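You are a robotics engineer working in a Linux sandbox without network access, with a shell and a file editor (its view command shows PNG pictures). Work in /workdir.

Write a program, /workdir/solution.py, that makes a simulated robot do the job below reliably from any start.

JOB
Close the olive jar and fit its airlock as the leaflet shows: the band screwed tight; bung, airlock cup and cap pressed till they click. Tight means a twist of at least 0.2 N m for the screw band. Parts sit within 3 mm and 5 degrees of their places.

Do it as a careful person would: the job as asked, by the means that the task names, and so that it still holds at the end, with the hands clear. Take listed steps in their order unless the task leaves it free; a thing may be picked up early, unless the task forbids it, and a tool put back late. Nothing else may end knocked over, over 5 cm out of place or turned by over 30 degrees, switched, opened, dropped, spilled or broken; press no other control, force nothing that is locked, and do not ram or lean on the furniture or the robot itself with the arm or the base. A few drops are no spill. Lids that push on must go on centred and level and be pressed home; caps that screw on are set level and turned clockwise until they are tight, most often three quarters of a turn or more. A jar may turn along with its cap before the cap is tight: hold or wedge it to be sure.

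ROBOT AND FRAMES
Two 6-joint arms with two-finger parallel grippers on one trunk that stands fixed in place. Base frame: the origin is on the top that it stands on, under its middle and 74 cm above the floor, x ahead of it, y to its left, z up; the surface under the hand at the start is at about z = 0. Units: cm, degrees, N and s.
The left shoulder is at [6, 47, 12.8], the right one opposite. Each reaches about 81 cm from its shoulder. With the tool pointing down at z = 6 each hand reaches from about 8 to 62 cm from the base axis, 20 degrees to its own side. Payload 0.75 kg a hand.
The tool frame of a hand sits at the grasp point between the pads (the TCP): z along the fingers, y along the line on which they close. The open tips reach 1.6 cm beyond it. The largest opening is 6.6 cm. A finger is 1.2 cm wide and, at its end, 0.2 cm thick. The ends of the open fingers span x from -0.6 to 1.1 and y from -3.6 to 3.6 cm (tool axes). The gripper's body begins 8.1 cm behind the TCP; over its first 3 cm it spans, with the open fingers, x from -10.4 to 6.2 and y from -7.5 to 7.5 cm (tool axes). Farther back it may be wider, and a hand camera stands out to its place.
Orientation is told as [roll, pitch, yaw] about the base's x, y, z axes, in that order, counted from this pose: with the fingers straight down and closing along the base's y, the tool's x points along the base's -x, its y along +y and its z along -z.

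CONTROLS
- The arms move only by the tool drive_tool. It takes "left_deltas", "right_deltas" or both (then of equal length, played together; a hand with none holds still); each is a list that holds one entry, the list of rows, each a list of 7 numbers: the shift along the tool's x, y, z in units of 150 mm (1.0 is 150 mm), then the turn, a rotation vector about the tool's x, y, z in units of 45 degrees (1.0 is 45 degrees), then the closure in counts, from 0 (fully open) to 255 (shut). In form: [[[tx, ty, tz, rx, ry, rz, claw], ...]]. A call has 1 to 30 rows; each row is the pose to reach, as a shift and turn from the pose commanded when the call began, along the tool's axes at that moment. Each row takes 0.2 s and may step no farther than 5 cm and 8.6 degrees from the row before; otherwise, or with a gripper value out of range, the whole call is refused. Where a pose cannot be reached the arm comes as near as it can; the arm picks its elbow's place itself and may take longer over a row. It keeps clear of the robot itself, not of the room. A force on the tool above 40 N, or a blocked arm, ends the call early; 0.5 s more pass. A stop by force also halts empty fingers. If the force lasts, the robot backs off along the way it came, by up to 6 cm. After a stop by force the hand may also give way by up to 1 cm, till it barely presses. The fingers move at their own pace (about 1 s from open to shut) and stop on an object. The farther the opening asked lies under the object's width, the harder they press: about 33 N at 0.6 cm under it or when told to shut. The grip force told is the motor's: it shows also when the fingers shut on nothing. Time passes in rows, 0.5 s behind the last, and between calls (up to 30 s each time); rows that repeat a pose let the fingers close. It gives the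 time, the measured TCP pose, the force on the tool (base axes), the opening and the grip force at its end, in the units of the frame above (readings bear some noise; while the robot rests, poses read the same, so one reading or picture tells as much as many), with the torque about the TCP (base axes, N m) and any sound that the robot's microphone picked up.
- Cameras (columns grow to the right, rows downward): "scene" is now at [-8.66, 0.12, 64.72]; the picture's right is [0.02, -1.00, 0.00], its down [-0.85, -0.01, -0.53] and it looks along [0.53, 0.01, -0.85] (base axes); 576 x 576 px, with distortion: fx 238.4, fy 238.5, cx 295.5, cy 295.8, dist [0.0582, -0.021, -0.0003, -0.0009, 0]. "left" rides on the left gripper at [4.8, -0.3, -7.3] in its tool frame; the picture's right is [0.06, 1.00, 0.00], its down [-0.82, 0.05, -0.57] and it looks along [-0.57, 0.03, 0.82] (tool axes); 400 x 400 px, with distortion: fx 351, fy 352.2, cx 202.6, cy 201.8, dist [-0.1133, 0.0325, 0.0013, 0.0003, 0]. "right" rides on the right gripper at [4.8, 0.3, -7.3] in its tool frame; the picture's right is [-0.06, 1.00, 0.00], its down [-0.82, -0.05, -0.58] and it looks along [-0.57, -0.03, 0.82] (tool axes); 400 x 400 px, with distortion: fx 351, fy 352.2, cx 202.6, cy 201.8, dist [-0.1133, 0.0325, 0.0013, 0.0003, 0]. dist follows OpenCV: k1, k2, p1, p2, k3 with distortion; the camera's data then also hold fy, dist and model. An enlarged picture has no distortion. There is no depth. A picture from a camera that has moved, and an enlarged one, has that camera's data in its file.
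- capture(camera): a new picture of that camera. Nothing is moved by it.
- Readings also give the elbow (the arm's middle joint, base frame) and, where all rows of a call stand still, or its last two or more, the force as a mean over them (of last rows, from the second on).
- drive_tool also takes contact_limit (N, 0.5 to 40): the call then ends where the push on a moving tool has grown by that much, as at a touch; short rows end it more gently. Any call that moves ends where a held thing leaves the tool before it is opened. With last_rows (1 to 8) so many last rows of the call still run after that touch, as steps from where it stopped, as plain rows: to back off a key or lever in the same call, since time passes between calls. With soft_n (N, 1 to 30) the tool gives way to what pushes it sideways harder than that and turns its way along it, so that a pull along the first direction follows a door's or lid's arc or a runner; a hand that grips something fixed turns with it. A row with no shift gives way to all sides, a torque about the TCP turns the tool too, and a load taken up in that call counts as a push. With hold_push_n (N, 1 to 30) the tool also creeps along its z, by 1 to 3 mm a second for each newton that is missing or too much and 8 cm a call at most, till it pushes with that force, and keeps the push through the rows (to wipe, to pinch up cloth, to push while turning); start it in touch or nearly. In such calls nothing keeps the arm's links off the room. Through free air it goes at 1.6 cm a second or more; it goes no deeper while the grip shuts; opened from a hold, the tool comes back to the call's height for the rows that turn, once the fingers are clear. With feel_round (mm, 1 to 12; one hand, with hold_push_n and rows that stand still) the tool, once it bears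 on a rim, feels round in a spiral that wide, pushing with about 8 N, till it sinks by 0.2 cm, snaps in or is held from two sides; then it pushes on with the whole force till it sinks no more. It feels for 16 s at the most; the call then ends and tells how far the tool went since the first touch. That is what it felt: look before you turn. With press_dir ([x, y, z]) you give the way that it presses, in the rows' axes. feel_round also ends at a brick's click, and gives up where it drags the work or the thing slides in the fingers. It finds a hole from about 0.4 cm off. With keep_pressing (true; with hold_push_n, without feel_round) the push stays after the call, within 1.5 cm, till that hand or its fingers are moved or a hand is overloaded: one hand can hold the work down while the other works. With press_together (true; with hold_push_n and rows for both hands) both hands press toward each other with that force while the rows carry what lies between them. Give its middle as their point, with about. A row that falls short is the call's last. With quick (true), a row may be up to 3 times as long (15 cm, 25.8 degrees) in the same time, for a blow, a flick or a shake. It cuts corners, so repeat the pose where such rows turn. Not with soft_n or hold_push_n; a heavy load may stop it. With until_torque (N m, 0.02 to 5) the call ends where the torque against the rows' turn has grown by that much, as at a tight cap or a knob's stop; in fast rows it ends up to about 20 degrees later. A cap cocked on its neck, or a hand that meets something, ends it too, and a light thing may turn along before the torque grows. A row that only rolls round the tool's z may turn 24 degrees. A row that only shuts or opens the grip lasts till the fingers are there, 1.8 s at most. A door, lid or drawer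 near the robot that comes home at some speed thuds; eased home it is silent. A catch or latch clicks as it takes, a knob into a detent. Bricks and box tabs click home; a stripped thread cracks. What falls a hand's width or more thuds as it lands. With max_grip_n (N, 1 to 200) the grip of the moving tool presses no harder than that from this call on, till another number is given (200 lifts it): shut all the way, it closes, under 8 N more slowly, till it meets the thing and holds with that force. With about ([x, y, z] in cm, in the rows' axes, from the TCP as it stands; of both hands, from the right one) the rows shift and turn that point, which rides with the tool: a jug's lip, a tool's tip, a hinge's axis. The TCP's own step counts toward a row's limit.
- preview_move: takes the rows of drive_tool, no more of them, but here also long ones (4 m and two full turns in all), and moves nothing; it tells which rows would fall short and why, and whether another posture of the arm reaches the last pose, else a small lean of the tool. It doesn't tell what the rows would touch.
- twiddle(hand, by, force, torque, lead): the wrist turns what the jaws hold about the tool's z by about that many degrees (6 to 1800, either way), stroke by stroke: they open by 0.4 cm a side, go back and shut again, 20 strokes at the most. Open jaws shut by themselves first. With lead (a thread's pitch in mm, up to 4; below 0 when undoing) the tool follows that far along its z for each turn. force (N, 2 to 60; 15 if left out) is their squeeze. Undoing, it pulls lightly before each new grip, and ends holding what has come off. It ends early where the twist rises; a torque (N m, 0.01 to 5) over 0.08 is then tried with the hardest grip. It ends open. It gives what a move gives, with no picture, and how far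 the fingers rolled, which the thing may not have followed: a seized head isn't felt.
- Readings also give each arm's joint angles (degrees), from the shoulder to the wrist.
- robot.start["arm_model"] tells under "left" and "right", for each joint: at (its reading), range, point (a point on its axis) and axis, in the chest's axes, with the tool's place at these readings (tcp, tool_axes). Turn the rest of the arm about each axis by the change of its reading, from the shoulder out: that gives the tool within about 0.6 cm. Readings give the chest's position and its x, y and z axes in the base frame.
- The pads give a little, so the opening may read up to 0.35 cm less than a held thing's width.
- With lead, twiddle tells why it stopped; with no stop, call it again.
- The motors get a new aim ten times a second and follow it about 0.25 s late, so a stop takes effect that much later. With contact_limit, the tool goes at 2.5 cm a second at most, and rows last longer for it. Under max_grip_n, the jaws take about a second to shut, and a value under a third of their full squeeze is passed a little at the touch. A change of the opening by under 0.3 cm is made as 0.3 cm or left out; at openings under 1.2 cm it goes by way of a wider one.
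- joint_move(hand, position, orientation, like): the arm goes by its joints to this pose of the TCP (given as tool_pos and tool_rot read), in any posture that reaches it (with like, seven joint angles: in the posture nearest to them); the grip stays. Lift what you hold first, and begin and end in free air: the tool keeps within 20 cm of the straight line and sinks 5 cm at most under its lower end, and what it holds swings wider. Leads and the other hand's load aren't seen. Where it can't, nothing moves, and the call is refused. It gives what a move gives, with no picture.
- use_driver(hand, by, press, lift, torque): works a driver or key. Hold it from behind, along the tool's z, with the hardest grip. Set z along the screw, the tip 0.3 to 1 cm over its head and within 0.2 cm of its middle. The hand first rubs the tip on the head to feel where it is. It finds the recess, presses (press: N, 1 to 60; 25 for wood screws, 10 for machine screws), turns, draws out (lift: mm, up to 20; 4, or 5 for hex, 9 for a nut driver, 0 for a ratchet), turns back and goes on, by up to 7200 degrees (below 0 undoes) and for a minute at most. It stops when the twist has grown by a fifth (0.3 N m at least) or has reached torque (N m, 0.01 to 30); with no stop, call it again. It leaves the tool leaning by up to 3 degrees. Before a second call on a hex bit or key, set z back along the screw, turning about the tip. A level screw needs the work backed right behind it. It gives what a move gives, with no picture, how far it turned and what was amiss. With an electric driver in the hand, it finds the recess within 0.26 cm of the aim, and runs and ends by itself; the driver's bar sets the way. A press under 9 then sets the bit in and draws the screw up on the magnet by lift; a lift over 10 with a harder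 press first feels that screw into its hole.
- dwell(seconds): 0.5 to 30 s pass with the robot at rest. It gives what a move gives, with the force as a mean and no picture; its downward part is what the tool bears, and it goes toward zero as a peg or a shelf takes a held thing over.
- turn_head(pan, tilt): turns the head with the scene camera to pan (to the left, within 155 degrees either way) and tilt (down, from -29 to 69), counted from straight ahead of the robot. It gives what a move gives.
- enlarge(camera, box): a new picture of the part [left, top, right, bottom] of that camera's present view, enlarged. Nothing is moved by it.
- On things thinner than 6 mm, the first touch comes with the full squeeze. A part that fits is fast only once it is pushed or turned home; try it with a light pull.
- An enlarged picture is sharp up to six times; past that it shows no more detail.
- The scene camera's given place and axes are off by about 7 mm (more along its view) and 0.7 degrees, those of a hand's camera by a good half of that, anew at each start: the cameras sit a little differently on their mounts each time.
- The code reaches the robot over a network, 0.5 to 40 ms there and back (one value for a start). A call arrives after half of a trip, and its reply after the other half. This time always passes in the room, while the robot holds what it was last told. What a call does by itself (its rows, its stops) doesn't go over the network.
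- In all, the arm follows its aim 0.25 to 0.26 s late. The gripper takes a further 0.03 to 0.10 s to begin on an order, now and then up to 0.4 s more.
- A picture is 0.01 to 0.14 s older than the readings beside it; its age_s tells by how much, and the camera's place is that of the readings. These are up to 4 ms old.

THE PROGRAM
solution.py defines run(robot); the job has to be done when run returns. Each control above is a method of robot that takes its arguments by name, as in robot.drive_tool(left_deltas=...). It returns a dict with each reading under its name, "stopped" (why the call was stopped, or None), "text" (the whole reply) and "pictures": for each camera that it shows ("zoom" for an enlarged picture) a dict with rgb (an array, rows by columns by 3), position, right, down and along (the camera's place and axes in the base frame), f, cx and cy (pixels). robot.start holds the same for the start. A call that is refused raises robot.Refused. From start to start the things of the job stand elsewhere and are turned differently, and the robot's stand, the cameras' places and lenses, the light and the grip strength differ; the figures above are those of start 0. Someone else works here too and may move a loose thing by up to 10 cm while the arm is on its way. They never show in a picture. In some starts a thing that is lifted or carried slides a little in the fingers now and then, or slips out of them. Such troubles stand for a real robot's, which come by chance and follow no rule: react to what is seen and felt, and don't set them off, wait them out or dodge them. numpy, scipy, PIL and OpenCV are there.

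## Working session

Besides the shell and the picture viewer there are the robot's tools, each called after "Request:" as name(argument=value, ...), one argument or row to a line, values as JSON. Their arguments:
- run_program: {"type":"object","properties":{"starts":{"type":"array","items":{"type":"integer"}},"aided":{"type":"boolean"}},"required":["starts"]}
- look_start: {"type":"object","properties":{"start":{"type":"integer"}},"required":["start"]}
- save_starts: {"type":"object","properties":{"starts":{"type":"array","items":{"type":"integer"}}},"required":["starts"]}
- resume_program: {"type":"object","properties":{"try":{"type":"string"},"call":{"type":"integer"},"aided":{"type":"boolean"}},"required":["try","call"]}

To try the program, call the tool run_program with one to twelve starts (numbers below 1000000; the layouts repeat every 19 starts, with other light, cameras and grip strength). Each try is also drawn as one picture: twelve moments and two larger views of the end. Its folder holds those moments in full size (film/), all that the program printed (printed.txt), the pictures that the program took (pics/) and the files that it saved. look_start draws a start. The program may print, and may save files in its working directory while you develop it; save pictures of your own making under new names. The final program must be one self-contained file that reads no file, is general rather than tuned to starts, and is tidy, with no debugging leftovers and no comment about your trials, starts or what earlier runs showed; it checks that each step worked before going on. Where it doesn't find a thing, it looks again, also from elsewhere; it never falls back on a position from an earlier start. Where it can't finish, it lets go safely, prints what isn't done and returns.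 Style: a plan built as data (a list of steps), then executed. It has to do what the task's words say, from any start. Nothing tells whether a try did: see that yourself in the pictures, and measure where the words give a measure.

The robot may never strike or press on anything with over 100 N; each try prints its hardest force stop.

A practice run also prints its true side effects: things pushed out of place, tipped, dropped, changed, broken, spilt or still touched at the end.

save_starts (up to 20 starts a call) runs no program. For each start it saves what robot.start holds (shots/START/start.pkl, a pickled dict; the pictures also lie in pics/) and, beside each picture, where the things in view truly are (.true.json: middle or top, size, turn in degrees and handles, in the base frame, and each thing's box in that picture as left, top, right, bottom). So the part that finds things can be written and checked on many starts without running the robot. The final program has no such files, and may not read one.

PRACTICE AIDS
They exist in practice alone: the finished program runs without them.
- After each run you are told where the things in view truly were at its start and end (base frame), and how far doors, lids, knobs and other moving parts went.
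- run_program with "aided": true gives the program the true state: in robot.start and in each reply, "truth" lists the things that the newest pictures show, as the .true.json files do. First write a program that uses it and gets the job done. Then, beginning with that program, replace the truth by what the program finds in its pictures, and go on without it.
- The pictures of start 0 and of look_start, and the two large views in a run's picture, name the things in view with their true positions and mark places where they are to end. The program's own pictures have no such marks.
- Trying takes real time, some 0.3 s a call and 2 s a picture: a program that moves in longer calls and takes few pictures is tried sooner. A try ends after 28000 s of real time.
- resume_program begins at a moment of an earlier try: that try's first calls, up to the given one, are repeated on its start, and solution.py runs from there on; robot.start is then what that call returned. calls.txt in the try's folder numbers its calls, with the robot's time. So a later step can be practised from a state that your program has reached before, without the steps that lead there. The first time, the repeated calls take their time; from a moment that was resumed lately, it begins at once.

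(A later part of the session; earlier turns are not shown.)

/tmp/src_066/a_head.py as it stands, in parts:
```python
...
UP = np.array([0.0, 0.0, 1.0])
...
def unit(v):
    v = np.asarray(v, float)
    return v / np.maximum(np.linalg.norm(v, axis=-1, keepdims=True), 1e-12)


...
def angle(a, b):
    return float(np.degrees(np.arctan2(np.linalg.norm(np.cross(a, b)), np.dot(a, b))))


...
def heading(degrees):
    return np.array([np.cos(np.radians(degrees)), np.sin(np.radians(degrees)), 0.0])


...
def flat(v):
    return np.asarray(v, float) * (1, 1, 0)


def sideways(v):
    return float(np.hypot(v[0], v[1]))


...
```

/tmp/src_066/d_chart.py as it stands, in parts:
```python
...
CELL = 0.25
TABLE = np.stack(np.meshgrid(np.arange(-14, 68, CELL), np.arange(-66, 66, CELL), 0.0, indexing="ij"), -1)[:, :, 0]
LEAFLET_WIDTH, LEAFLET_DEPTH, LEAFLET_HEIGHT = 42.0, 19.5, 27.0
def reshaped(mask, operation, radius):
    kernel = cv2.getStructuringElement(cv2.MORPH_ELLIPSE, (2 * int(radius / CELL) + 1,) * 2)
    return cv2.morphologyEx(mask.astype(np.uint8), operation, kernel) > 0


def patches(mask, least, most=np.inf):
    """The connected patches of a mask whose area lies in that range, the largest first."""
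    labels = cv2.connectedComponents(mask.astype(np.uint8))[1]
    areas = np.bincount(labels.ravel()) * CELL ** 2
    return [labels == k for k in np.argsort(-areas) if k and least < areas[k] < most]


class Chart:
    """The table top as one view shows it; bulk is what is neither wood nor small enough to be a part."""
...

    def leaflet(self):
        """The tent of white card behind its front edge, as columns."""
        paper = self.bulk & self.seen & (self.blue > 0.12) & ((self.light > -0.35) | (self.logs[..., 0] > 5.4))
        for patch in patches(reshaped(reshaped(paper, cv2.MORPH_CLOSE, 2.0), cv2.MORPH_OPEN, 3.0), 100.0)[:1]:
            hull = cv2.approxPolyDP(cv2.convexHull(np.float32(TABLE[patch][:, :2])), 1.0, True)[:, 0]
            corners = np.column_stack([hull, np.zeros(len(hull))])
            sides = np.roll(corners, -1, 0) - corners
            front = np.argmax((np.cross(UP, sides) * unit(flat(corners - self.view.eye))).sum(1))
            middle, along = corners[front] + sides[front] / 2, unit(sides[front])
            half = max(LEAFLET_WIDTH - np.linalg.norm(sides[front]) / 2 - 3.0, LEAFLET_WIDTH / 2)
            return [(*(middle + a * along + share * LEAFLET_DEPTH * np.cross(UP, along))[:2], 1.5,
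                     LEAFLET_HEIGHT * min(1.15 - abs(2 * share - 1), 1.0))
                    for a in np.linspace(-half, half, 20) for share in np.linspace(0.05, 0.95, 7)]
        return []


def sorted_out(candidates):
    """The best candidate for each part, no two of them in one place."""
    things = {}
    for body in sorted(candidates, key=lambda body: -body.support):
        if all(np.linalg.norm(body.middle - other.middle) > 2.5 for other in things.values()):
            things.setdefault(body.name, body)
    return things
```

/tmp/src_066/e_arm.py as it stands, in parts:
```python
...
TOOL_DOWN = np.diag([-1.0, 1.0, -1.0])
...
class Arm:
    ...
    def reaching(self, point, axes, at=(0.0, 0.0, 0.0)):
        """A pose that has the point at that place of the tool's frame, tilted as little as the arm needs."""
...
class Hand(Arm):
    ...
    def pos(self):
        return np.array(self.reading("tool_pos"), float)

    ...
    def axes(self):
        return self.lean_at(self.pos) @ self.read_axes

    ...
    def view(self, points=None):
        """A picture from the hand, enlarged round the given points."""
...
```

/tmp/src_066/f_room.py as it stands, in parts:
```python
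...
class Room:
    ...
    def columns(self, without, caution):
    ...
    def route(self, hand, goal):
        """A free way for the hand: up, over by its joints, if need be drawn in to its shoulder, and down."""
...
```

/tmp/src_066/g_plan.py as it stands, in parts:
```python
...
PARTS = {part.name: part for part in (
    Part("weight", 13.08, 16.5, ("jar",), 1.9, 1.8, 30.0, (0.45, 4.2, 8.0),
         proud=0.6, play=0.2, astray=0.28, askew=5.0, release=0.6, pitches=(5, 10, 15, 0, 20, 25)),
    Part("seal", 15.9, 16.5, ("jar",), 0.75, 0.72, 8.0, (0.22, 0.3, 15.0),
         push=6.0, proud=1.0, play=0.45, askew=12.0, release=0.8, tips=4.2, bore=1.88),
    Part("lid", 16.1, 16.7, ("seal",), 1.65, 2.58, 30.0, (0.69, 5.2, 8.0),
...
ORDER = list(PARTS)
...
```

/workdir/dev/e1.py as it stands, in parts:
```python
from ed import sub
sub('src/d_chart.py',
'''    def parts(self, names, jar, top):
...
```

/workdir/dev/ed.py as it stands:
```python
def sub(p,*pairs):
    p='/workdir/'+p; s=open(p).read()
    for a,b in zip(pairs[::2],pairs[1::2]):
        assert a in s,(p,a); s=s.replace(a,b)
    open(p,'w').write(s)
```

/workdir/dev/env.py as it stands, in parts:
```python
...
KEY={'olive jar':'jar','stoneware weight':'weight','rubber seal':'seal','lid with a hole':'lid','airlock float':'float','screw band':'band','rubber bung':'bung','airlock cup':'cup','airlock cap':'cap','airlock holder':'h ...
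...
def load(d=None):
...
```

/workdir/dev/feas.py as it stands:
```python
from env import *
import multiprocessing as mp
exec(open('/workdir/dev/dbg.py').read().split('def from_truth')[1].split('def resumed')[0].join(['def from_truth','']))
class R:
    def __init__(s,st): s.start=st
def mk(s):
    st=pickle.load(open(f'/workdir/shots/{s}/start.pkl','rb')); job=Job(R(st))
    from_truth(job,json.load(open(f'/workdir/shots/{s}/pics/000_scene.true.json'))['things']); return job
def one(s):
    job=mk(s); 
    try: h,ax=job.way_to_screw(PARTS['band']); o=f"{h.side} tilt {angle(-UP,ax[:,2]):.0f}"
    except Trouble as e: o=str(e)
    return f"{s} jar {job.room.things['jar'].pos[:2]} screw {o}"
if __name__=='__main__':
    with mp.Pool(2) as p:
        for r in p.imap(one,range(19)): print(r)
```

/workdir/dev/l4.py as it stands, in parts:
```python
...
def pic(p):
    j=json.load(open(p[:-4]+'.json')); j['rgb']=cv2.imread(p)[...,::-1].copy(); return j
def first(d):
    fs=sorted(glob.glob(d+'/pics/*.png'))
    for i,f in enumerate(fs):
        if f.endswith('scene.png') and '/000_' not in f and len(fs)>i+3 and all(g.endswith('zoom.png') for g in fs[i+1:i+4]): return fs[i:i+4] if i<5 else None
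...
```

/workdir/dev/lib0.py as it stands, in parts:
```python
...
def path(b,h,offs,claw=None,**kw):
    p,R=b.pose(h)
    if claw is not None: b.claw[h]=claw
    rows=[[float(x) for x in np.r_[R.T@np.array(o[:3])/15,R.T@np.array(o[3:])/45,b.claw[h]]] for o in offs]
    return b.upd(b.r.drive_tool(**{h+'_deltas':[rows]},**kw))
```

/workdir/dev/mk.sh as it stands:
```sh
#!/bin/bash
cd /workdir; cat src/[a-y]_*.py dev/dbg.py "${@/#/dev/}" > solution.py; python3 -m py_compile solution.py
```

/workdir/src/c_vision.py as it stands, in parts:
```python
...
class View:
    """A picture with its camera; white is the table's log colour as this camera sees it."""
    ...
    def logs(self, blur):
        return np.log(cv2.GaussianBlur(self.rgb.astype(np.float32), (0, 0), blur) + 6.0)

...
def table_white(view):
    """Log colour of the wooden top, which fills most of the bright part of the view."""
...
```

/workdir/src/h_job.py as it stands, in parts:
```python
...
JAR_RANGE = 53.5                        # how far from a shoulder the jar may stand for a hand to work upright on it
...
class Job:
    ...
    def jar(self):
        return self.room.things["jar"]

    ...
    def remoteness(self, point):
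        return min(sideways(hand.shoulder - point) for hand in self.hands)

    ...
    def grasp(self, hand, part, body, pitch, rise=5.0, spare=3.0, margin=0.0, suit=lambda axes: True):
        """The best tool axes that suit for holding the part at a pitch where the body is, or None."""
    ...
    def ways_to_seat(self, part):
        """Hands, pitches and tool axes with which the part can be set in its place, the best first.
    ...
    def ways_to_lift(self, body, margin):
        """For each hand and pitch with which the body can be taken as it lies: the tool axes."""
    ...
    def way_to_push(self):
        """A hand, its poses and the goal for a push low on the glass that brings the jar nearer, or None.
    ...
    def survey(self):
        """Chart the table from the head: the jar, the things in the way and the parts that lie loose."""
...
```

```bash
cd /workdir/dev; cat > lf.py <<'E'
from l4 import *
def one(d):
    s=int(d.split('start')[-1]); fs=first(d)
    if not fs: return None
    T=None
    for k in [s%19+19*j for j in range(16)]:
        p=f'/workdir/shots/{k}/pics/000_scene.true.json'
        if os.path.exists(p):
            t={KEY[t['name']]:t for t in json.load(open(p))['things']}
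            if 'leaflet' in t: T=t['leaflet']; break
    if T is None: return None
    v=View(pic(fs[0])); v.white=table_white(v); lf=np.array(Chart(v).leaflet())
    if not len(lf): return f'{s} NONE'
    c=flat(T['centre']); A=heading(T['yaw']); B=heading(T['yaw']+90)
    a=(lf[:,:2]-c[:2])@A[:2]; b=(lf[:,:2]-c[:2])@B[:2]
    return f"{s} L{s%19} right end {a.max()-21:+.1f} left end {-a.min()-21:+.1f} front right {-9.65-(b[::7][np.argmax(a[::7])]-0.975):+.1f} left {-9.65-(b[::7][np.argmin(a[::7])]-0.975):+.1f} tilt {angle(-UP,v.axes[:,2]):.0f}"
if __name__=='__main__':
    ds={}
    for pat in sys.argv[1:]:
        for d in sorted(glob.glob(f'/workdir/runs/{pat}')): ds[d.split('start')[-1]]=d
    with Pool(2) as p:
        for r in p.imap(one,ds.values()):
            if r: print(r,flush=True)
E
python3 lf.py '03[5-9]*' '05[124]*' '06[6-9]*' | sort -k2,2 
```

```text
19 L0 right end -1.8 left end +2.2 front right +0.5 left -0.2 tilt 32
304 L0 right end -2.9 left end +3.2 front right -1.2 left -2.1 tilt 40
38 L0 right end -0.2 left end +0.4 front right +0.0 left -0.7 tilt 40
57 L0 right end -1.4 left end +1.6 front right +0.1 left -0.2 tilt 25
76 L0 right end -0.3 left end +0.7 front right -0.3 left -1.3 tilt 34
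95 L0 right end -1.1 left end +1.7 front right -1.9 left -3.5 tilt 29
1 L1 right end -1.6 left end +1.7 front right +0.9 left +1.2 tilt 29
20 L1 right end -3.0 left end +3.1 front right -1.0 left -1.3 tilt 38
305 L1 right end -2.5 left end +2.6 front right -1.0 left -1.3 tilt 29
39 L1 right end -0.2 left end +0.6 front right -0.6 left +0.3 tilt 30
58 L1 right end -2.4 left end +2.5 front right -1.1 left -0.8 tilt 38
77 L1 right end -2.5 left end +2.7 front right -1.8 left -2.3 tilt 31
10 L10 right end -1.3 left end +1.8 front right -0.2 left -1.6 tilt 21
124 L10 right end -3.5 left end +3.6 front right +0.9 left +0.8 tilt 23
29 L10 right end -0.8 left end +1.0 front right +0.4 left -0.0 tilt 25
48 L10 right end -1.8 left end +2.3 front right -0.5 left -1.7 tilt 29
67 L10 right end -1.5 left end +1.7 front right -0.6 left -1.0 tilt 33
86 L10 right end -0.9 left end +1.1 front right -0.5 left -1.0 tilt 30
106 L11 right end +0.4 left end +0.1 front right -0.1 left -0.6 tilt 23
11 L11 right end -1.1 left end +1.1 front right -2.1 left -2.3 tilt 32
49 L11 right end +0.7 left end -0.2 front right -2.0 left -1.6 tilt 29
68 L11 right end -3.1 left end +3.1 front right -2.3 left -2.2 tilt 32
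87 L11 right end -0.5 left end +0.8 front right -0.9 left -0.4 tilt 34
31 L12 right end -1.7 left end +2.7 front right +2.1 left +1.2 tilt 32
50 L12 right end -1.0 left end +1.1 front right -0.3 left -0.4 tilt 35
69 L12 right end -0.7 left end +0.7 front right -0.0 left -0.1 tilt 32
88 L12 right end -0.4 left end +0.4 front right -2.6 left -2.4 tilt 30
13 L13 right end -1.3 left end +2.5 front right -1.4 left -0.8 tilt 38
165 L13 right end -2.3 left end +4.5 front right -0.6 left -0.0 tilt 33
32 L13 right end -1.6 left end +3.2 front right -2.2 left -1.3 tilt 34
51 L13 right end -0.3 left end +2.1 front right -0.1 left +0.1 tilt 31
70 L13 right end -1.8 left end +2.6 front right -0.6 left -0.3 tilt 34
89 L13 right end -0.5 left end +1.7 front right +0.4 left -0.2 tilt 34
242 L14 right end -2.9 left end +2.9 front right -1.2 left -1.2 tilt 29
33 L14 right end -0.7 left end +0.7 front right -1.1 left -1.1 tilt 26
52 L14 right end -1.5 left end +1.7 front right +1.1 left +0.6 tilt 31
71 L14 right end -0.6 left end +0.8 front right -1.6 left -2.1 tilt 26
90 L14 right end -1.6 left end +2.0 front right -1.6 left -0.6 tilt 32
15 L15 right end -2.2 left end +12.1 front right -0.0 left -1.0 tilt 34
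186 L15 right end -1.6 left end +1.7 front right -2.7 left -2.9 tilt 25
300 L15 right end -1.7 left end +1.8 front right +0.3 left +0.6 tilt 30
53 L15 right end -0.0 left end +8.7 front right +0.5 left +0.3 tilt 23
72 L15 right end +1.0 left end +9.6 front right -0.0 left -0.8 tilt 27
91 L15 right end -1.4 left end +9.7 front right +1.1 left -0.2 tilt 28
149 L16 right end -2.1 left end +2.4 front right -0.7 left -1.3 tilt 28
16 L16 right end -1.0 left end +1.4 front right -1.5 left -2.7 tilt 36
187 L16 right end -2.9 left end +3.0 front right -0.1 left -0.0 tilt 29
301 L16 right end -1.8 left end +2.0 front right -1.8 left -2.3 tilt 21
35 L16 right end +0.2 left end +0.1 front right +0.0 left -0.8 tilt 26
54 L16 right end -1.9 left end +2.0 front right -1.6 left -2.0 tilt 27
73 L16 right end -1.7 left end +1.8 front right -0.8 left -1.0 tilt 28
92 L16 right end -0.5 left end +1.0 front right +0.3 left -0.8 tilt 22
17 L17 right end -2.2 left end -2.3 front right -2.5 left -37.7 tilt 21
302 L17 right end +5.5 left end +2.7 front right -3.1 left -3.2 tilt 25
36 L17 right end +6.3 left end +1.2 front right +0.2 left +0.5 tilt 29
55 L17 right end -0.8 left end -20.1 front right -39.8 left +22.9 tilt 27
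74 L17 right end +6.4 left end +0.9 front right +0.4 left +0.8 tilt 23
18 L18 right end -3.1 left end +3.4 front right -0.3 left -1.0 tilt 30
303 L18 right end -1.0 left end +1.1 front right -1.2 left -1.4 tilt 32
56 L18 right end -2.7 left end +2.7 front right +0.3 left +0.4 tilt 37
75 L18 right end -1.3 left end +1.7 front right -1.4 left -0.5 tilt 22
2 L2 right end -0.9 left end +1.2 front right -0.0 left +0.7 tilt 29
306 L2 right end -0.6 left end +0.7 front right -3.0 left -2.8 tilt 23
40 L2 right end -1.7 left end +2.5 front right -1.8 left -1.0 tilt 27
59 L2 right end -1.4 left end +1.6 front right -1.0 left -0.6 tilt 26
78 L2 right end -1.0 left end +1.1 front right -0.2 left -0.1 tilt 29
22 L3 right end -0.8 left end +0.8 front right +0.5 left +0.7 tilt 24
3 L3 right end -1.8 left end +1.8 front right +0.4 left +0.5 tilt 27
307 L3 right end -3.5 left end +3.7 front right -2.0 left -2.5 tilt 25
41 L3 right end -3.5 left end +4.0 front right -0.1 left -1.2 tilt 34
60 L3 right end -2.1 left end +2.3 front right +0.6 left +0.0 tilt 26
79 L3 right end -1.1 left end +1.8 front right +0.7 left +0.4 tilt 27
156 L4 right end -1.1 left end +1.4 front right -0.7 left -1.4 tilt 28
308 L4 right end -1.9 left end +2.2 front right -1.2 left -1.9 tilt 24
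4 L4 right end -2.1 left end +2.5 front right -0.7 left -1.6 tilt 21
42 L4 right end -3.0 left end +3.0 front right +0.5 left +0.4 tilt 29
61 L4 right end -1.6 left end +1.8 front right -0.5 left -0.9 tilt 27
80 L4 right end -0.8 left end +1.0 front right +0.3 left -0.1 tilt 27
309 L5 right end -1.7 left end +2.2 front right +0.1 left -0.5 tilt 25
43 L5 right end -0.8 left end +1.2 front right +0.5 left -0.1 tilt 25
5 L5 right end -0.3 left end +0.3 front right -1.6 left -1.5 tilt 21
62 L5 right end -0.8 left end +1.1 front right +1.3 left +0.6 tilt 28
81 L5 right end -1.0 left end +1.1 front right +0.1 left -0.2 tilt 22
196 L6 right end -3.4 left end +10.7 front right -1.3 left -1.7 tilt 34
25 L6 right end -0.7 left end +0.8 front right +0.3 left +0.0 tilt 37
310 L6 right end +0.3 left end -0.0 front right +0.6 left +1.3 tilt 35
44 L6 right end -1.3 left end +1.5 front right +0.4 left +0.8 tilt 37
6 L6 right end -0.8 left end +0.8 front right -1.0 left -1.0 tilt 34
63 L6 right end +1.1 left end -0.5 front right +0.8 left -0.7 tilt 27
82 L6 right end -1.5 left end +8.7 front right -2.4 left -2.0 tilt 35
26 L7 right end -2.4 left end +5.8 front right -0.9 left -0.5 tilt 33
311 L7 right end -1.8 left end +4.1 front right -1.1 left -1.4 tilt 37
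45 L7 right end -2.9 left end +6.7 front right -1.2 left -1.5 tilt 33
64 L7 right end -0.9 left end +5.1 front right -0.7 left -0.8 tilt 34
7 L7 right end +0.0 left end +4.2 front right +0.2 left +0.1 tilt 39
83 L7 right end -3.3 left end +6.7 front right +1.5 left +1.9 tilt 30
28 L9 right end -1.4 left end +1.6 front right -0.9 left -1.3 tilt 30
47 L9 right end -4.5 left end +4.6 front right -0.8 left -0.9 tilt 37
66 L9 right end +4.0 left end +2.3 front right -0.4 left -0.2 tilt 33
85 L9 right end -0.7 left end +0.8 front right +0.2 left -0.1 tilt 31
9 L9 right end -2.9 left end +3.0 front right +0.4 left +0.5 tilt 33
```

```bash
cd /workdir; cp -r src /tmp/src_069; cat > /tmp/e2.py <<'E'
from ed import sub
sub('src/d_chart.py', '''"""The tent of white card behind its front edge, as columns."""''', '''"""The tent of white card behind the edge that faces the robot, as columns; its corners show rounded off."""''',
"front = np.argmax((np.cross(UP, sides) * unit(flat(corners - self.view.eye))).sum(1))", "front = np.argmin(sides[:, 1])",
"half = max(LEAFLET_WIDTH - np.linalg.norm(sides[front]) / 2 - 3.0, LEAFLET_WIDTH / 2)", "half = max(LEAFLET_WIDTH - np.linalg.norm(sides[front]) / 2, LEAFLET_WIDTH / 2 + 3.0)",
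"for a in np.linspace(-half, half, 20) for share in np.linspace(0.05, 0.95, 7)]", "for a in np.linspace(-half, half, 22) for share in np.linspace(0.02, 0.98, 7)]")
E
PYTHONPATH=dev python3 /tmp/e2.py; cd dev; sed -i 's/-0.975/-0.39/g' lf.py; python3 lf.py '03[5-9]*' '05[124]*' '06[6-9]*' | sort -k2,2 > /tmp/lf.txt; grep "L17\|NONE" /tmp/lf.txt; awk '{print $5}' /tmp/lf.txt | sort -n | sed -n '1,4p;$p'; awk '{print $11}' /tmp/lf.txt | sort -n | sed -n '1,4p;$p'; awk '{print $13}' /tmp/lf.txt | sort -n | sed -n '1,4p;$p'; python3 p304.py | head -9
```

```text
17 L17 right end +9.3 left end +10.2 front right -0.3 left -1.0 tilt 21
302 L17 right end +8.5 left end +5.7 front right -3.1 left -3.2 tilt 25
36 L17 right end +9.3 left end +4.2 front right +0.2 left +0.5 tilt 29
55 L17 right end +9.2 left end +6.6 front right -0.3 left -0.6 tilt 27
74 L17 right end +9.4 left end +3.9 front right +0.4 left +0.8 tilt 23
-1.5
-0.5
-0.5
-0.5
+9.4
-3.1
-3.0
-2.7
-2.6
-0.0
-3.6
-3.2
-3.0
-2.8
-0.0
jar [36.82 -1.61  0.  ] true [35.8 -1.9  0. ]
leaflet front row [[51.45 61.32  1.5   5.13]
 [44.57 13.82  1.5   5.13]]
true corners [array([48.18, 55.42]), array([67.34, 53.07]), array([43.06, 13.73]), array([62.22, 11.38])]
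right [32.82 -1.61  0.  ]
[49.33  0.43  5.55] z-axis [-0.27  0.82 -0.5 ] x [ 0.15 -0.48 -0.87] planned 3.0 true body 13.0 at [-10.4  -2.5  -8.1] forearm 28.2
[46.89  0.43  5.55] z-axis [-0.27  0.82 -0.5 ] x [ 0.15 -0.48 -0.87] planned 1.2 true body 13.3 at [-10.4  -2.5  -8.1] forearm 28.4
[44.46  0.43  5.55] z-axis [-0.27  0.82 -0.5 ] x [ 0.15 -0.48 -0.87] planned -0.5 true body 13.6 at [-10.4  -2.5  -8.1] forearm 28.7
[42.03  0.43  5.55] z-axis [-0.27  0.82 -0.5 ] x [ 0.15 -0.48 -0.87] planned -2.9 true body 14.2 at [-10.4  -2.5  -8.1] forearm 29.0
```

```bash
cd /workdir; python3 - <<'E'
import re
s=open('src/d_chart.py').read()
a=s.index('    def leaflet(self):'); b=s.index('def sorted_out')
s=s[:a]+'''    def leaflet(self):
        """The tent of white card behind the edge that faces the robot, as columns.

        Its corners show rounded off, and an end may be hidden unless bare wood lies beyond it."""
        paper = self.bulk & self.seen & (self.blue > 0.12) & ((self.light > -0.35) | (self.logs[..., 0] > 5.4))
        for patch in patches(reshaped(reshaped(paper, cv2.MORPH_CLOSE, 2.0), cv2.MORPH_OPEN, 3.0), 100.0)[:1]:
            hull = cv2.approxPolyDP(cv2.convexHull(np.float32(TABLE[patch][:, :2])), 1.0, True)[:, 0]
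            corners = np.column_stack([hull, np.zeros(len(hull))])
            left, right = max(zip(corners, np.roll(corners, -1, 0)), key=lambda ends: ends[0][1] - ends[1][1])
            along, missing = unit(right - left), max(LEAFLET_WIDTH - sideways(right - left), 4.0)
            bare = self.wood[np.linalg.norm(TABLE - right - 7.0 * along, axis=2) < 2.5].mean() > 0.9
            return [(*(foot + share * LEAFLET_DEPTH * np.cross(UP, along))[:2], 1.5,
                     LEAFLET_HEIGHT * min(1.15 - abs(2 * share - 1), 1.0))
                    for foot in np.linspace(left - missing * along, right + (5.0 if bare else missing) * along, 22)
                    for share in np.linspace(0.02, 0.98, 7)]
        return []


'''+s[b:]
open('src/d_chart.py','w').write(s)
E
cd dev; python3 lf.py '03[5-9]*' '05[124]*' '06[6-9]*' | sort -k2,2 > /tmp/lf.txt; awk '{a[$2]=a[$2]" "$5"/"$8} END{for(k in a) print k, a[k]}' /tmp/lf.txt | sort
```

```text
L0  +0.1/+5.2 -0.5/+5.9 +2.0/+3.3 +0.9/+4.3 +2.4/+3.1 +1.7/+4.0
L1  +0.6/+4.5 -0.7/+5.8 +0.0/+5.1 +2.1/+3.2 +0.4/+4.7 +0.2/+5.1
L10  +1.0/+4.6 -1.5/+6.6 +2.2/+3.0 +0.9/+4.6 +0.6/+4.6 +1.3/+3.9
L11  +2.1/+3.1 +1.7/+3.4 +2.4/+2.8 -0.5/+5.5 +1.8/+3.5
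L12  -0.4/+5.7 +1.3/+3.7 +1.5/+3.5 +3.3/+3.0
L13  +1.7/+5.6 +0.7/+7.5 +1.4/+6.2 +2.7/+5.1 +1.2/+5.6 +2.5/+4.7
L14  +0.7/+5.4 +2.4/+2.7 +0.7/+4.5 +1.9/+3.3 +1.9/+4.4
L15  +0.8/+15.1 +0.6/+4.5 +0.9/+4.2 +3.0/+11.7 +4.0/+12.6 +1.6/+12.7
L16  +0.4/+4.8 +1.6/+3.9 -0.7/+5.7 +1.0/+4.2 +3.2/+2.2 +0.7/+4.4 +1.3/+3.8 +1.8/+3.7
L17  +9.3/+10.2 -0.7/+5.7 +0.9/+4.2 -1.5/+6.6 +1.2/+3.9
L18  -0.2/+5.6 +1.9/+3.1 +0.1/+5.0 +1.1/+4.3
L2  +1.1/+4.2 +1.4/+3.7 -0.1/+5.5 +1.1/+4.1 +1.3/+3.7
L3  +1.9/+3.1 +1.2/+3.9 +0.0/+6.3 -1.1/+6.5 +0.7/+4.6 +0.3/+4.8
L4  +1.3/+4.0 +0.8/+4.5 +0.6/+4.8 -0.7/+5.8 +0.7/+4.5 +1.2/+4.0
L5  +0.1/+5.2 +1.0/+4.2 +2.3/+2.7 +1.2/+4.1 +1.7/+3.4
L6  -0.4/+13.8 +1.5/+3.6 +2.6/+2.7 +0.8/+4.3 +1.6/+3.4 +3.7/+1.9 +1.5/+11.7
L7  +0.6/+8.8 +1.2/+7.1 +0.1/+9.7 +2.1/+8.1 +3.0/+7.2 -0.3/+9.7
L9  +0.8/+4.3 -2.5/+7.6 -0.3/+5.3 +1.7/+3.4 -0.2/+5.2
```

```bash
cd /workdir; cat > /tmp/e3.py <<'E'
from ed import sub
sub('src/d_chart.py', "sideways(right - left), 4.0)", "sideways(right - left), 6.0)", "(5.0 if bare else missing)", "(6.0 if bare else missing)",
"< 2.5].mean() > 0.9", "< 2.5].sum() * CELL ** 2 > 17.5")
E
PYTHONPATH=dev python3 /tmp/e3.py; cd dev; python3 lf.py '03[5-9]*' '05[124]*' '06[6-9]*' | sort -k2,2 > /tmp/lf.txt; awk '{a[$2]=a[$2]" "$5} END{for(k in a) print k, a[k]}' /tmp/lf.txt | sort; cat > fe2.py <<'E'
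"""after an offline survey of stored runs: is there a push, a grasp and a way to seat each part?"""
from l4 import *
def one(d):
    s=int(d.split('start')[-1]); fs=first(d)
    if not fs: return None
    job=mk(s%19); job.room.things={}; job.room.stack_top=16.5
    queue=[pic(f) for f in fs]; job.link.picture=lambda *a: queue.pop(0); job.park=lambda h:None; job.hand_charts=lambda p:()
    job.survey(); out=[]
    for h in job.hands:
        h.link.state[h.side+'_tool_pos']=list(h.home[0]); h.link.state[h.side+'_tool_rot']=list(Rotation.from_matrix(h.home[1]@TOOL_DOWN).as_euler('xyz',degrees=True))
    if job.remoteness(job.jar.pos)>JAR_RANGE:
        w=job.way_to_push()
        if w:
            try: job.room.route(w[0],w[0].reaching(w[1][0][0]+2*UP,w[1][0][1]))
            except Trouble: out.append('NOROUTE')
            out.append(f'push {w[0].side} {w[2][:2]-job.jar.pos[:2]}'); job.jar.pos=w[2]
        else: out.append('NOPUSH')
    for n in ORDER:
        p=PARTS[n]; b=job.room.things.get(n)
        if b is None: out.append('missing '+n); continue
        try:
            if not any(job.grasp(h,p,b,pi) is not None for h,pi,_ in job.ways_to_seat(p)):
                out.append(('relay ' if job.ways_to_lift(b,0) else 'STUCK ')+n)
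        except Trouble as t: out.append('TROUBLE '+str(t))
        del job.room.things[n]; job.room.stack_top=max(job.room.stack_top,p.top)
    return f"L{s%19} {s} "+' | '.join(out)
if __name__=='__main__':
    ds={}
    for pat in sys.argv[1:]:
        for d in sorted(glob.glob(f'/workdir/runs/{pat}')): ds[d.split('start')[-1]]=d
    with Pool(2) as p:
        for r in p.imap(one,ds.values()):
            if r: print(r,flush=True)
E
(timeout 1500 python3 fe2.py '05[124]*' '06[7-9]*' > /tmp/fe2.txt 2>&1 &) ; sleep 500; sort /tmp/fe2.txt
```

```text
L0  +1.1 +0.5 +3.0 +1.9 +3.4 +2.7
L1  +1.6 +0.3 +1.0 +3.1 +1.4 +1.2
L10  +2.0 -0.5 +3.2 +1.9 +1.6 +2.3
L11  +3.1 +2.7 +3.4 +0.5 +2.8
L12  +0.6 +2.3 +2.5 +4.3
L13  +1.7 +0.7 +1.4 +2.7 +1.2 +2.5
L14  +1.7 +3.4 +1.7 +2.9 +2.9
L15  +0.8 +1.6 +1.9 +3.0 +4.0 +1.6
L16  +1.4 +2.6 +0.3 +2.0 +4.2 +1.7 +2.3 +2.8
L17  +9.3 +0.3 +1.9 -0.5 +2.2
L18  +0.8 +2.9 +1.1 +2.1
L2  +2.1 +2.4 +0.9 +2.1 +2.3
L3  +2.9 +2.2 +1.0 -0.1 +1.7 +1.3
L4  +2.3 +1.8 +1.6 +0.3 +1.7 +2.2
L5  +1.1 +2.0 +3.3 +2.2 +2.7
L6  -0.4 +2.5 +3.6 +1.8 +2.6 +4.7 +1.5
L7  +0.6 +1.2 +0.1 +2.1 +3.0 -0.3
L9  +1.8 -1.5 +0.7 +2.7 +0.8
L0 38 push right [-4.  0.]
L0 57 push right [-4.  0.]
L0 76 
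L1 39 relay float | missing cap
L1 58 relay float | missing cap
L10 48 relay cup
L10 67 relay cup
L11 49 missing band | relay cup
L12 50 
L13 51 push right [-3.46  2.  ] | relay bung | relay cup | relay float | relay cap
L13 70 push right [-2.3   1.93] | relay bung | relay float | relay cap
L14 52 
L15 53 relay cup
L16 54 missing lid | relay cup | relay float
L17 55 missing band | relay float
L18 56 relay lid | relay float | relay cap
L2 40 
L2 59 STUCK float
L3 41 relay cup
L3 60 relay cup
L4 42 relay lid | relay float | relay cap
L4 61 relay lid | relay float | relay cap
L5 43 relay float
L5 62 missing cup
L6 44 
L6 63 missing float
L7 45 push right [-3.46  2.  ] | relay lid | relay bung | relay float
L7 64 push right [-3.06  2.57] | relay lid | relay bung | relay float
L8 46 relay band | relay cup
L8 65 relay band | relay cup
L9 47 relay cup | relay float | relay cap
L9 66 relay cup | relay float | relay cap
```

```bash
sleep 420; sort /tmp/fe2.txt | grep "NO\|STUCK\|TROUBLE\|push"; wc -l /tmp/fe2.txt; pkill -f fe2.py; cd /workdir; dev/mk.sh full.py; cat dev/full.py
```

```text
L0 304 push right [-4.  0.]
L0 38 push right [-4.  0.]
L0 57 push right [-4.  0.]
L0 95 push right [-4.  0.]
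L13 51 push right [-3.46  2.  ] | relay bung | relay cup | relay float | relay cap
L13 70 push right [-2.3   1.93] | relay bung | relay float | relay cap
L13 89 push right [-2.6  1.5] | relay bung | relay cup | relay float | relay cap
L2 59 STUCK float
L7 45 push right [-3.46  2.  ] | relay lid | relay bung | relay float
L7 64 push right [-3.06  2.57] | relay lid | relay bung | relay float
63 /tmp/fe2.txt
_run=run
def run(robot):
    try: _run(robot)
    except Exception: pr(traceback.format_exc()); print(traceback.format_exc()[-300:])
    finally: dump()
```

Request:
run_program(
  starts=[304,309,311,303,302,307,301,17,19,45,165,47],
  aided=true,
)

```text
start 304: the program ran to its end; ended at 840 s after 427 calls; force stops 0; side effects: none; picture: runs/071_start304/film.png
truly, at the start (base frame, cm): olive jar middle [35.8, -1.9, 8.3], turned -153.0 degrees; stoneware weight middle [14.0, -5.2, 1.3], turned -83.0 degrees; rubber seal middle [15.7, 34.1, 0.4], turned 129.0 degrees; lid with a hole middle [29.0, 13.6, 1.1], turned -144.0 degrees; airlock float middle [21.8, 1.8, 1.7], turned -37.0 degrees; screw band middle [36.6, 23.0, 0.9], turned -67.0 degrees; rubber bung middle [25.8, -24.7, 1.3], turned -91.0 degrees; airlock cup middle [19.2, -13.6, 1.8], turned -100.0 degrees; airlock cap middle [26.1, -31.3, 0.6], turned 84.0 degrees; airlock holder middle [30.5, -16.0, 1.1], turned -90.0 degrees; leaflet middle [55.2, 33.4, 13.3], turned -97.0 degrees
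truly, at the end (base frame, cm): olive jar middle [32.5, 2.0, 8.3], turned -151.0 degrees; lid with a hole middle [32.5, 2.0, 17.2], turned 177.0 degrees; screw band middle [32.5, 2.0, 16.2], turned 53.0 degrees; rubber bung middle [32.5, 2.0, 18.4], turned -95.0 degrees; airlock cup middle [32.5, 2.0, 21.4], turned -120.0 degrees; airlock cap middle [32.5, 2.0, 24.6], turned -28.0 degrees; leaflet middle [55.2, 33.4, 13.3], turned -97.0 degrees; airlock holder middle [29.2, -19.4, 1.1], turned -85.0 degrees
screw band: the left arm does not reach its goal
done

start 309: the program ran to its end; ended at 1071 s after 601 calls; force stops 0; side effects: none; picture: runs/071_start309/film.png
truly, at the start (base frame, cm): olive jar middle [16.9, 6.6, 8.3], turned -31.0 degrees; stoneware weight middle [40.6, 13.2, 1.3], turned 30.0 degrees; rubber seal middle [20.3, 27.2, 0.4], turned 82.0 degrees; lid with a hole middle [43.3, -3.9, 1.1], turned -56.0 degrees; airlock float middle [22.7, -12.2, 1.7], turned -126.0 degrees; screw band middle [39.2, 32.7, 0.9], turned 96.0 degrees; rubber bung middle [25.5, -5.7, 1.3], turned 70.0 degrees; airlock cup middle [3.8, -15.4, 1.8], turned 140.0 degrees; airlock cap middle [43.4, -22.5, 0.6], turned 39.0 degrees; airlock holder middle [30.5, -16.0, 1.1], turned -90.0 degrees; leaflet middle [61.4, 16.5, 13.3], turned -82.0 degrees
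truly, at the end (base frame, cm): olive jar middle [16.9, 6.7, 8.3], turned -32.0 degrees; lid with a hole middle [16.9, 6.8, 17.2], turned -84.0 degrees; screw band middle [16.9, 6.7, 16.2], turned -125.0 degrees; airlock cup middle [16.9, 6.8, 21.4], turned 110.0 degrees; airlock cap middle [16.9, 6.8, 24.6], turned 73.0 degrees; airlock holder middle [30.5, -16.0, 1.1], turned -90.0 degrees
put cup: the cup is not where it was expected
done

start 311: the program ran to its end; ended at 1082 s after 548 calls; force stops 0; side effects: none; picture: runs/071_start311/film.png
truly, at the start (base frame, cm): olive jar middle [40.8, 3.8, 8.3], turned -9.0 degrees; stoneware weight middle [11.8, 16.8, 1.3], turned -127.0 degrees; rubber seal middle [29.3, 24.9, 0.4], turned 34.0 degrees; lid with a hole middle [33.9, 16.0, 1.1], turned 100.0 degrees; airlock float middle [39.1, -27.2, 1.7], turned 174.0 degrees; screw band middle [43.1, 31.6, 0.9], turned -55.0 degrees; rubber bung middle [25.8, -26.7, 1.3], turned 147.0 degrees; airlock cup middle [13.2, -20.2, 1.8], turned 118.0 degrees; airlock cap middle [14.7, -2.7, 0.6], turned -83.0 degrees; airlock holder middle [35.5, -11.0, 1.1], turned -90.0 degrees; leaflet middle [62.9, 25.3, 13.3], turned -98.0 degrees
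truly, at the end (base frame, cm): olive jar middle [38.7, 6.3, 8.3], turned -14.0 degrees; stoneware weight middle [38.7, 6.3, 14.4], turned -101.0 degrees; rubber seal middle [38.6, 6.4, 16.3], turned 28.0 degrees; lid with a hole middle [38.6, 6.4, 17.2], turned -116.0 degrees; screw band middle [38.7, 6.3, 16.2], turned -42.0 degrees; rubber bung middle [38.6, 6.4, 18.4], turned 66.0 degrees; airlock cup middle [38.6, 6.4, 21.4], turned -111.0 degrees; airlock cap middle [38.6, 6.4, 24.6], turned -35.0 degrees
screw band: the left arm does not reach its goal
done

start 303: the program ran to its end; ended at 873 s after 495 calls; force stops 0; side effects: none; picture: runs/071_start303/film.png
truly, at the start (base frame, cm): olive jar middle [23.5, 8.9, 8.3], turned -70.0 degrees; stoneware weight middle [35.7, 3.2, 1.3], turned 142.0 degrees; rubber seal middle [24.8, 24.4, 0.4], turned 44.0 degrees; lid with a hole middle [20.5, 43.9, 1.1], turned 96.0 degrees; airlock float middle [50.3, -15.1, 1.7], turned 168.0 degrees; screw band middle [33.1, 35.6, 0.9], turned 3.0 degrees; rubber bung middle [14.9, -22.6, 1.3], turned 126.0 degrees; airlock cup middle [35.6, 19.1, 1.8], turned 167.0 degrees; airlock cap middle [43.4, -16.1, 0.6], turned 16.0 degrees; airlock holder middle [30.5, -6.0, 1.1], turned -90.0 degrees
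truly, at the end (base frame, cm): olive jar middle [23.4, 8.9, 8.3], turned -68.0 degrees; lid with a hole middle [23.3, 8.9, 17.2], turned -9.0 degrees; screw band middle [23.4, 8.9, 16.2], turned 139.0 degrees; rubber bung middle [23.3, 8.9, 18.4], turned -87.0 degrees; airlock cup middle [23.3, 8.9, 21.4], turned 136.0 degrees; airlock cap middle [23.3, 8.9, 24.6], turned 73.0 degrees; leaflet middle [55.3, 41.2, 13.3], turned -81.0 degrees
put lid: the left arm does not reach its goal
done

start 302: the program ran to its end; ended at 899 s after 455 calls; force stops 0; side effects: none; picture: runs/071_start302/film.png
truly, at the start (base frame, cm): olive jar middle [20.8, 10.0, 8.3], turned -83.0 degrees; stoneware weight middle [0.7, 9.9, 1.3], turned -145.0 degrees; rubber seal middle [20.4, 34.2, 0.4], turned 13.0 degrees; lid with a hole middle [44.3, 16.5, 1.1], turned -162.0 degrees; airlock float middle [27.8, -16.1, 1.7], turned 170.0 degrees; screw band middle [34.2, 12.5, 0.9], turned 12.0 degrees; rubber bung middle [42.8, 4.8, 1.3], turned 128.0 degrees; airlock cup middle [14.9, -13.7, 1.8], turned -88.0 degrees; airlock cap middle [34.5, 2.7, 0.6], turned -92.0 degrees; airlock holder middle [30.5, -6.0, 1.1], turned -90.0 degrees; leaflet middle [41.0, 52.0, 13.3], turned -104.0 degrees
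truly, at the end (base frame, cm): olive jar middle [20.8, 10.1, 8.3], turned -84.0 degrees; rubber seal middle [20.7, 10.0, 16.3], turned -6.0 degrees; lid with a hole middle [20.7, 10.1, 17.2], turned 93.0 degrees; screw band middle [20.8, 10.1, 16.2], turned 124.0 degrees; rubber bung middle [20.7, 10.1, 18.4], turned -166.0 degrees; airlock cup middle [20.7, 10.1, 21.4], turned -94.0 degrees; airlock cap middle [20.7, 10.1, 24.6], turned 122.0 degrees; leaflet middle [41.0, 52.0, 13.3], turned -104.0 degrees
put seal: the seal is not where it was expected
put bung: the bung does not go into its place
done

start 307: the program ran to its end; ended at 763 s after 417 calls; force stops 0; side effects: none; picture: runs/071_start307/film.png
truly, at the start (base frame, cm): olive jar middle [30.0, 2.2, 8.3], turned 95.0 degrees; stoneware weight middle [27.4, 18.5, 1.3], turned -40.0 degrees; rubber seal middle [18.6, 24.5, 0.4], turned 110.0 degrees; lid with a hole middle [10.9, 8.9, 1.1], turned 177.0 degrees; airlock float middle [17.8, 3.7, 1.7], turned -43.0 degrees; screw band middle [22.5, 35.8, 0.9], turned -10.0 degrees; rubber bung middle [23.0, -27.5, 1.3], turned 99.0 degrees; airlock cup middle [7.6, -15.1, 1.8], turned 94.0 degrees; airlock cap middle [23.4, -20.8, 0.6], turned -115.0 degrees; airlock holder middle [20.5, -11.0, 1.1], turned -90.0 degrees; leaflet middle [47.2, 36.7, 13.3], turned -103.0 degrees
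truly, at the end (base frame, cm): olive jar middle [29.9, 2.2, 8.3], turned 94.0 degrees; stoneware weight middle [30.0, 2.2, 14.4], turned -50.0 degrees; lid with a hole middle [30.0, 2.1, 17.2], turned -166.0 degrees; screw band middle [29.9, 2.2, 16.2], turned 127.0 degrees; rubber bung middle [30.0, 2.1, 18.4], turned 135.0 degrees; airlock cup middle [30.0, 2.1, 21.4], turned -114.0 degrees; airlock cap middle [30.0, 2.1, 24.7], turned 148.0 degrees; leaflet middle [47.2, 36.7, 13.3], turned -103.0 degrees
done

start 301: the program ran to its end; ended at 961 s after 505 calls; force stops 0; side effects: none; picture: runs/071_start301/film.png
truly, at the start (base frame, cm): olive jar middle [25.4, 5.2, 8.3], turned -68.0 degrees; stoneware weight middle [9.1, -7.2, 1.3], turned 123.0 degrees; rubber seal middle [21.9, 27.1, 0.4], turned -94.0 degrees; lid with a hole middle [39.3, 4.2, 1.1], turned 176.0 degrees; airlock float middle [26.3, -7.4, 1.7], turned -73.0 degrees; screw band middle [32.9, 35.1, 0.9], turned -68.0 degrees; rubber bung middle [9.8, 4.2, 1.3], turned 146.0 degrees; airlock cup middle [18.8, -18.3, 1.8], turned 115.0 degrees; airlock cap middle [28.9, -39.8, 0.6], turned -92.0 degrees; airlock holder middle [30.5, -16.0, 1.1], turned -90.0 degrees; leaflet middle [58.8, 28.1, 13.3], turned -81.0 degrees
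truly, at the end (base frame, cm): olive jar middle [25.5, 5.2, 8.3], turned -68.0 degrees; stoneware weight middle [25.4, 5.1, 14.4], turned 130.0 degrees; rubber seal middle [25.5, 5.1, 16.3], turned -107.0 degrees; lid with a hole middle [25.4, 5.1, 17.2], turned -132.0 degrees; airlock float middle [25.4, 5.0, 22.1], turned 2.0 degrees; screw band middle [25.5, 5.2, 16.2], turned 66.0 degrees; rubber bung middle [25.4, 5.1, 18.4], turned 175.0 degrees; airlock cup middle [25.4, 5.1, 21.4], turned -114.0 degrees; airlock cap middle [25.4, 5.1, 24.6], turned 111.0 degrees; leaflet middle [58.8, 28.1, 13.3], turned -81.0 degrees; airlock holder middle [30.5, -16.0, 1.1], turned -90.0 degrees
put seal: the seal is not where it was expected
put cup: the right arm does not reach its goal
done

start 17: the program ran to its end; ended at 886 s after 449 calls; force stops 0; side effects: none; picture: runs/071_start17/film.png
truly, at the start (base frame, cm): olive jar middle [20.8, 10.0, 8.3], turned -83.0 degrees; stoneware weight middle [0.7, 9.9, 1.3], turned -145.0 degrees; rubber seal middle [20.4, 34.2, 0.4], turned 13.0 degrees; lid with a hole middle [44.3, 16.4, 1.1], turned -162.0 degrees; airlock float middle [27.7, -16.1, 1.7], turned 170.0 degrees; screw band middle [34.2, 12.5, 0.9], turned 12.0 degrees; rubber bung middle [42.8, 4.8, 1.3], turned 128.0 degrees; airlock cup middle [14.9, -13.7, 1.8], turned -88.0 degrees; airlock cap middle [34.5, 2.6, 0.6], turned -92.0 degrees; airlock holder middle [30.5, -6.0, 1.1], turned -90.0 degrees; leaflet middle [41.0, 52.0, 13.3], turned -104.0 degrees
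truly, at the end (base frame, cm): olive jar middle [20.8, 10.0, 8.3], turned -83.0 degrees; lid with a hole middle [20.8, 9.9, 17.2], turned 87.0 degrees; airlock float middle [20.8, 9.8, 22.1], turned 122.0 degrees; screw band middle [20.8, 10.0, 16.2], turned 85.0 degrees; airlock cup middle [20.8, 9.9, 21.4], turned -93.0 degrees; airlock cap middle [20.8, 9.9, 24.6], turned -20.0 degrees; leaflet middle [41.0, 52.0, 13.3], turned -104.0 degrees
put lid: the lid is not where it was expected
done

start 19: the program ran to its end; ended at 962 s after 495 calls; force stops 0; side effects: none; picture: runs/071_start19/film.png
truly, at the start (base frame, cm): olive jar middle [35.8, -1.9, 8.3], turned -153.0 degrees; stoneware weight middle [14.0, -5.2, 1.3], turned -83.0 degrees; rubber seal middle [15.7, 34.1, 0.4], turned 129.0 degrees; lid with a hole middle [28.9, 13.7, 1.1], turned -144.0 degrees; airlock float middle [21.8, 1.8, 1.7], turned -37.0 degrees; screw band middle [36.6, 23.0, 0.9], turned -67.0 degrees; rubber bung middle [25.8, -24.7, 1.3], turned -91.0 degrees; airlock cup middle [19.2, -13.6, 1.8], turned -100.0 degrees; airlock cap middle [26.1, -31.2, 0.6], turned 84.0 degrees; airlock holder middle [30.5, -16.0, 1.1], turned -90.0 degrees; leaflet middle [55.2, 33.4, 13.3], turned -97.0 degrees
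truly, at the end (base frame, cm): olive jar middle [31.6, -1.5, 8.3], turned -159.0 degrees; stoneware weight middle [31.4, -1.6, 14.4], turned -103.0 degrees; lid with a hole middle [31.6, -1.6, 17.2], turned -138.0 degrees; screw band middle [31.6, -1.5, 16.2], turned 79.0 degrees; rubber bung middle [31.6, -1.6, 18.4], turned -95.0 degrees; airlock cup middle [31.6, -1.6, 21.4], turned -112.0 degrees; airlock cap middle [31.6, -1.6, 24.6], turned -37.0 degrees; leaflet middle [55.2, 33.4, 13.3], turned -97.0 degrees; airlock holder middle [30.5, -16.0, 1.1], turned -90.0 degrees
put seal: the left hand has lost what it held
screw band: the right arm does not reach its goal
done

start 45: the program ran to its end; ended at 1019 s after 529 calls; force stops 0; side effects: none; picture: runs/071_start45/film.png
truly, at the start (base frame, cm): olive jar middle [40.8, 3.8, 8.3], turned -9.0 degrees; stoneware weight middle [11.8, 16.8, 1.3], turned -127.0 degrees; rubber seal middle [29.3, 24.9, 0.4], turned 34.0 degrees; lid with a hole middle [33.9, 16.0, 1.1], turned 100.0 degrees; airlock float middle [39.1, -27.2, 1.7], turned 174.0 degrees; screw band middle [43.1, 31.6, 0.9], turned -55.0 degrees; rubber bung middle [25.8, -26.7, 1.3], turned 147.0 degrees; airlock cup middle [13.2, -20.2, 1.8], turned 118.0 degrees; airlock cap middle [14.7, -2.7, 0.6], turned -83.0 degrees; airlock holder middle [35.5, -11.0, 1.1], turned -90.0 degrees; leaflet middle [62.9, 25.3, 13.3], turned -98.0 degrees
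truly, at the end (base frame, cm): olive jar middle [38.3, 5.9, 8.3], turned -13.0 degrees; stoneware weight middle [38.5, 5.9, 14.4], turned -100.0 degrees; rubber seal middle [38.2, 5.9, 16.3], turned 23.0 degrees; lid with a hole middle [38.3, 5.9, 17.2], turned 64.0 degrees; screw band middle [38.3, 5.9, 16.2], turned 143.0 degrees; rubber bung middle [38.3, 5.9, 18.4], turned 64.0 degrees; airlock cup middle [38.3, 5.9, 21.4], turned -116.0 degrees; airlock cap middle [38.3, 5.9, 24.6], turned -40.0 degrees
screw band: the left arm does not reach its goal
done

start 165: the program ran to its end; ended at 1091 s after 566 calls; force stops 0; side effects: none; picture: runs/071_start165/film.png
truly, at the start (base frame, cm): olive jar middle [41.7, 5.1, 8.3], turned 17.0 degrees; stoneware weight middle [19.9, -7.4, 1.3], turned 83.0 degrees; rubber seal middle [41.8, 19.4, 0.4], turned -33.0 degrees; lid with a hole middle [26.1, 1.3, 1.1], turned 16.0 degrees; airlock float middle [35.9, -22.2, 1.7], turned -161.0 degrees; screw band middle [31.1, 40.0, 0.9], turned -33.0 degrees; rubber bung middle [54.0, -20.7, 1.3], turned -98.0 degrees; airlock cup middle [26.4, 15.6, 1.8], turned 99.0 degrees; airlock cap middle [16.1, -23.5, 0.6], turned -17.0 degrees; airlock holder middle [35.5, -11.0, 1.1], turned -90.0 degrees; leaflet middle [61.6, 30.4, 13.3], turned -92.0 degrees
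truly, at the end (base frame, cm): olive jar middle [40.8, 5.6, 8.3], turned 17.0 degrees; stoneware weight middle [40.7, 5.5, 14.4], turned 110.0 degrees; lid with a hole middle [40.8, 5.5, 17.2], turned -1.0 degrees; screw band middle [40.8, 5.6, 16.2], turned -85.0 degrees; rubber bung middle [40.8, 5.5, 18.4], turned -162.0 degrees; airlock cup middle [40.8, 5.5, 21.4], turned 96.0 degrees; airlock cap middle [40.8, 5.5, 24.6], turned 24.0 degrees; leaflet middle [61.6, 30.4, 13.3], turned -92.0 degrees
screw band: the left arm does not reach its goal
done

start 47: the program ran to its end; ended at 846 s after 465 calls; force stops 0; side effects: none; picture: runs/071_start47/film.png
truly, at the start (base frame, cm): olive jar middle [30.5, 10.1, 8.3], turned 67.0 degrees; stoneware weight middle [7.1, 28.3, 1.3], turned -146.0 degrees; rubber seal middle [37.9, 44.1, 0.4], turned 174.0 degrees; lid with a hole middle [36.5, 34.3, 1.1], turned -101.0 degrees; airlock float middle [41.1, 2.3, 1.7], turned 166.0 degrees; screw band middle [21.4, 31.7, 0.9], turned -154.0 degrees; rubber bung middle [37.7, 21.2, 1.3], turned -176.0 degrees; airlock cup middle [19.3, -6.1, 1.8], turned 166.0 degrees; airlock cap middle [30.0, -27.2, 0.6], turned -10.0 degrees; leaflet middle [59.9, 38.5, 13.3], turned -97.0 degrees; airlock holder middle [30.5, -6.0, 1.1], turned -90.0 degrees
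truly, at the end (base frame, cm): olive jar middle [30.0, 10.6, 8.3], turned 60.0 degrees; stoneware weight middle [29.9, 10.7, 14.4], turned 108.0 degrees; rubber seal middle [30.0, 10.7, 16.3], turned 114.0 degrees; lid with a hole middle [30.1, 10.6, 17.2], turned -164.0 degrees; screw band middle [30.0, 10.6, 16.2], turned -24.0 degrees; rubber bung middle [30.1, 10.6, 18.4], turned -154.0 degrees; airlock cup middle [30.1, 10.6, 21.4], turned -114.0 degrees; airlock cap middle [30.1, 10.6, 24.6], turned 45.0 degrees; leaflet middle [59.9, 38.5, 13.3], turned -97.0 degrees
put band: the band does not lie in its place
done
```

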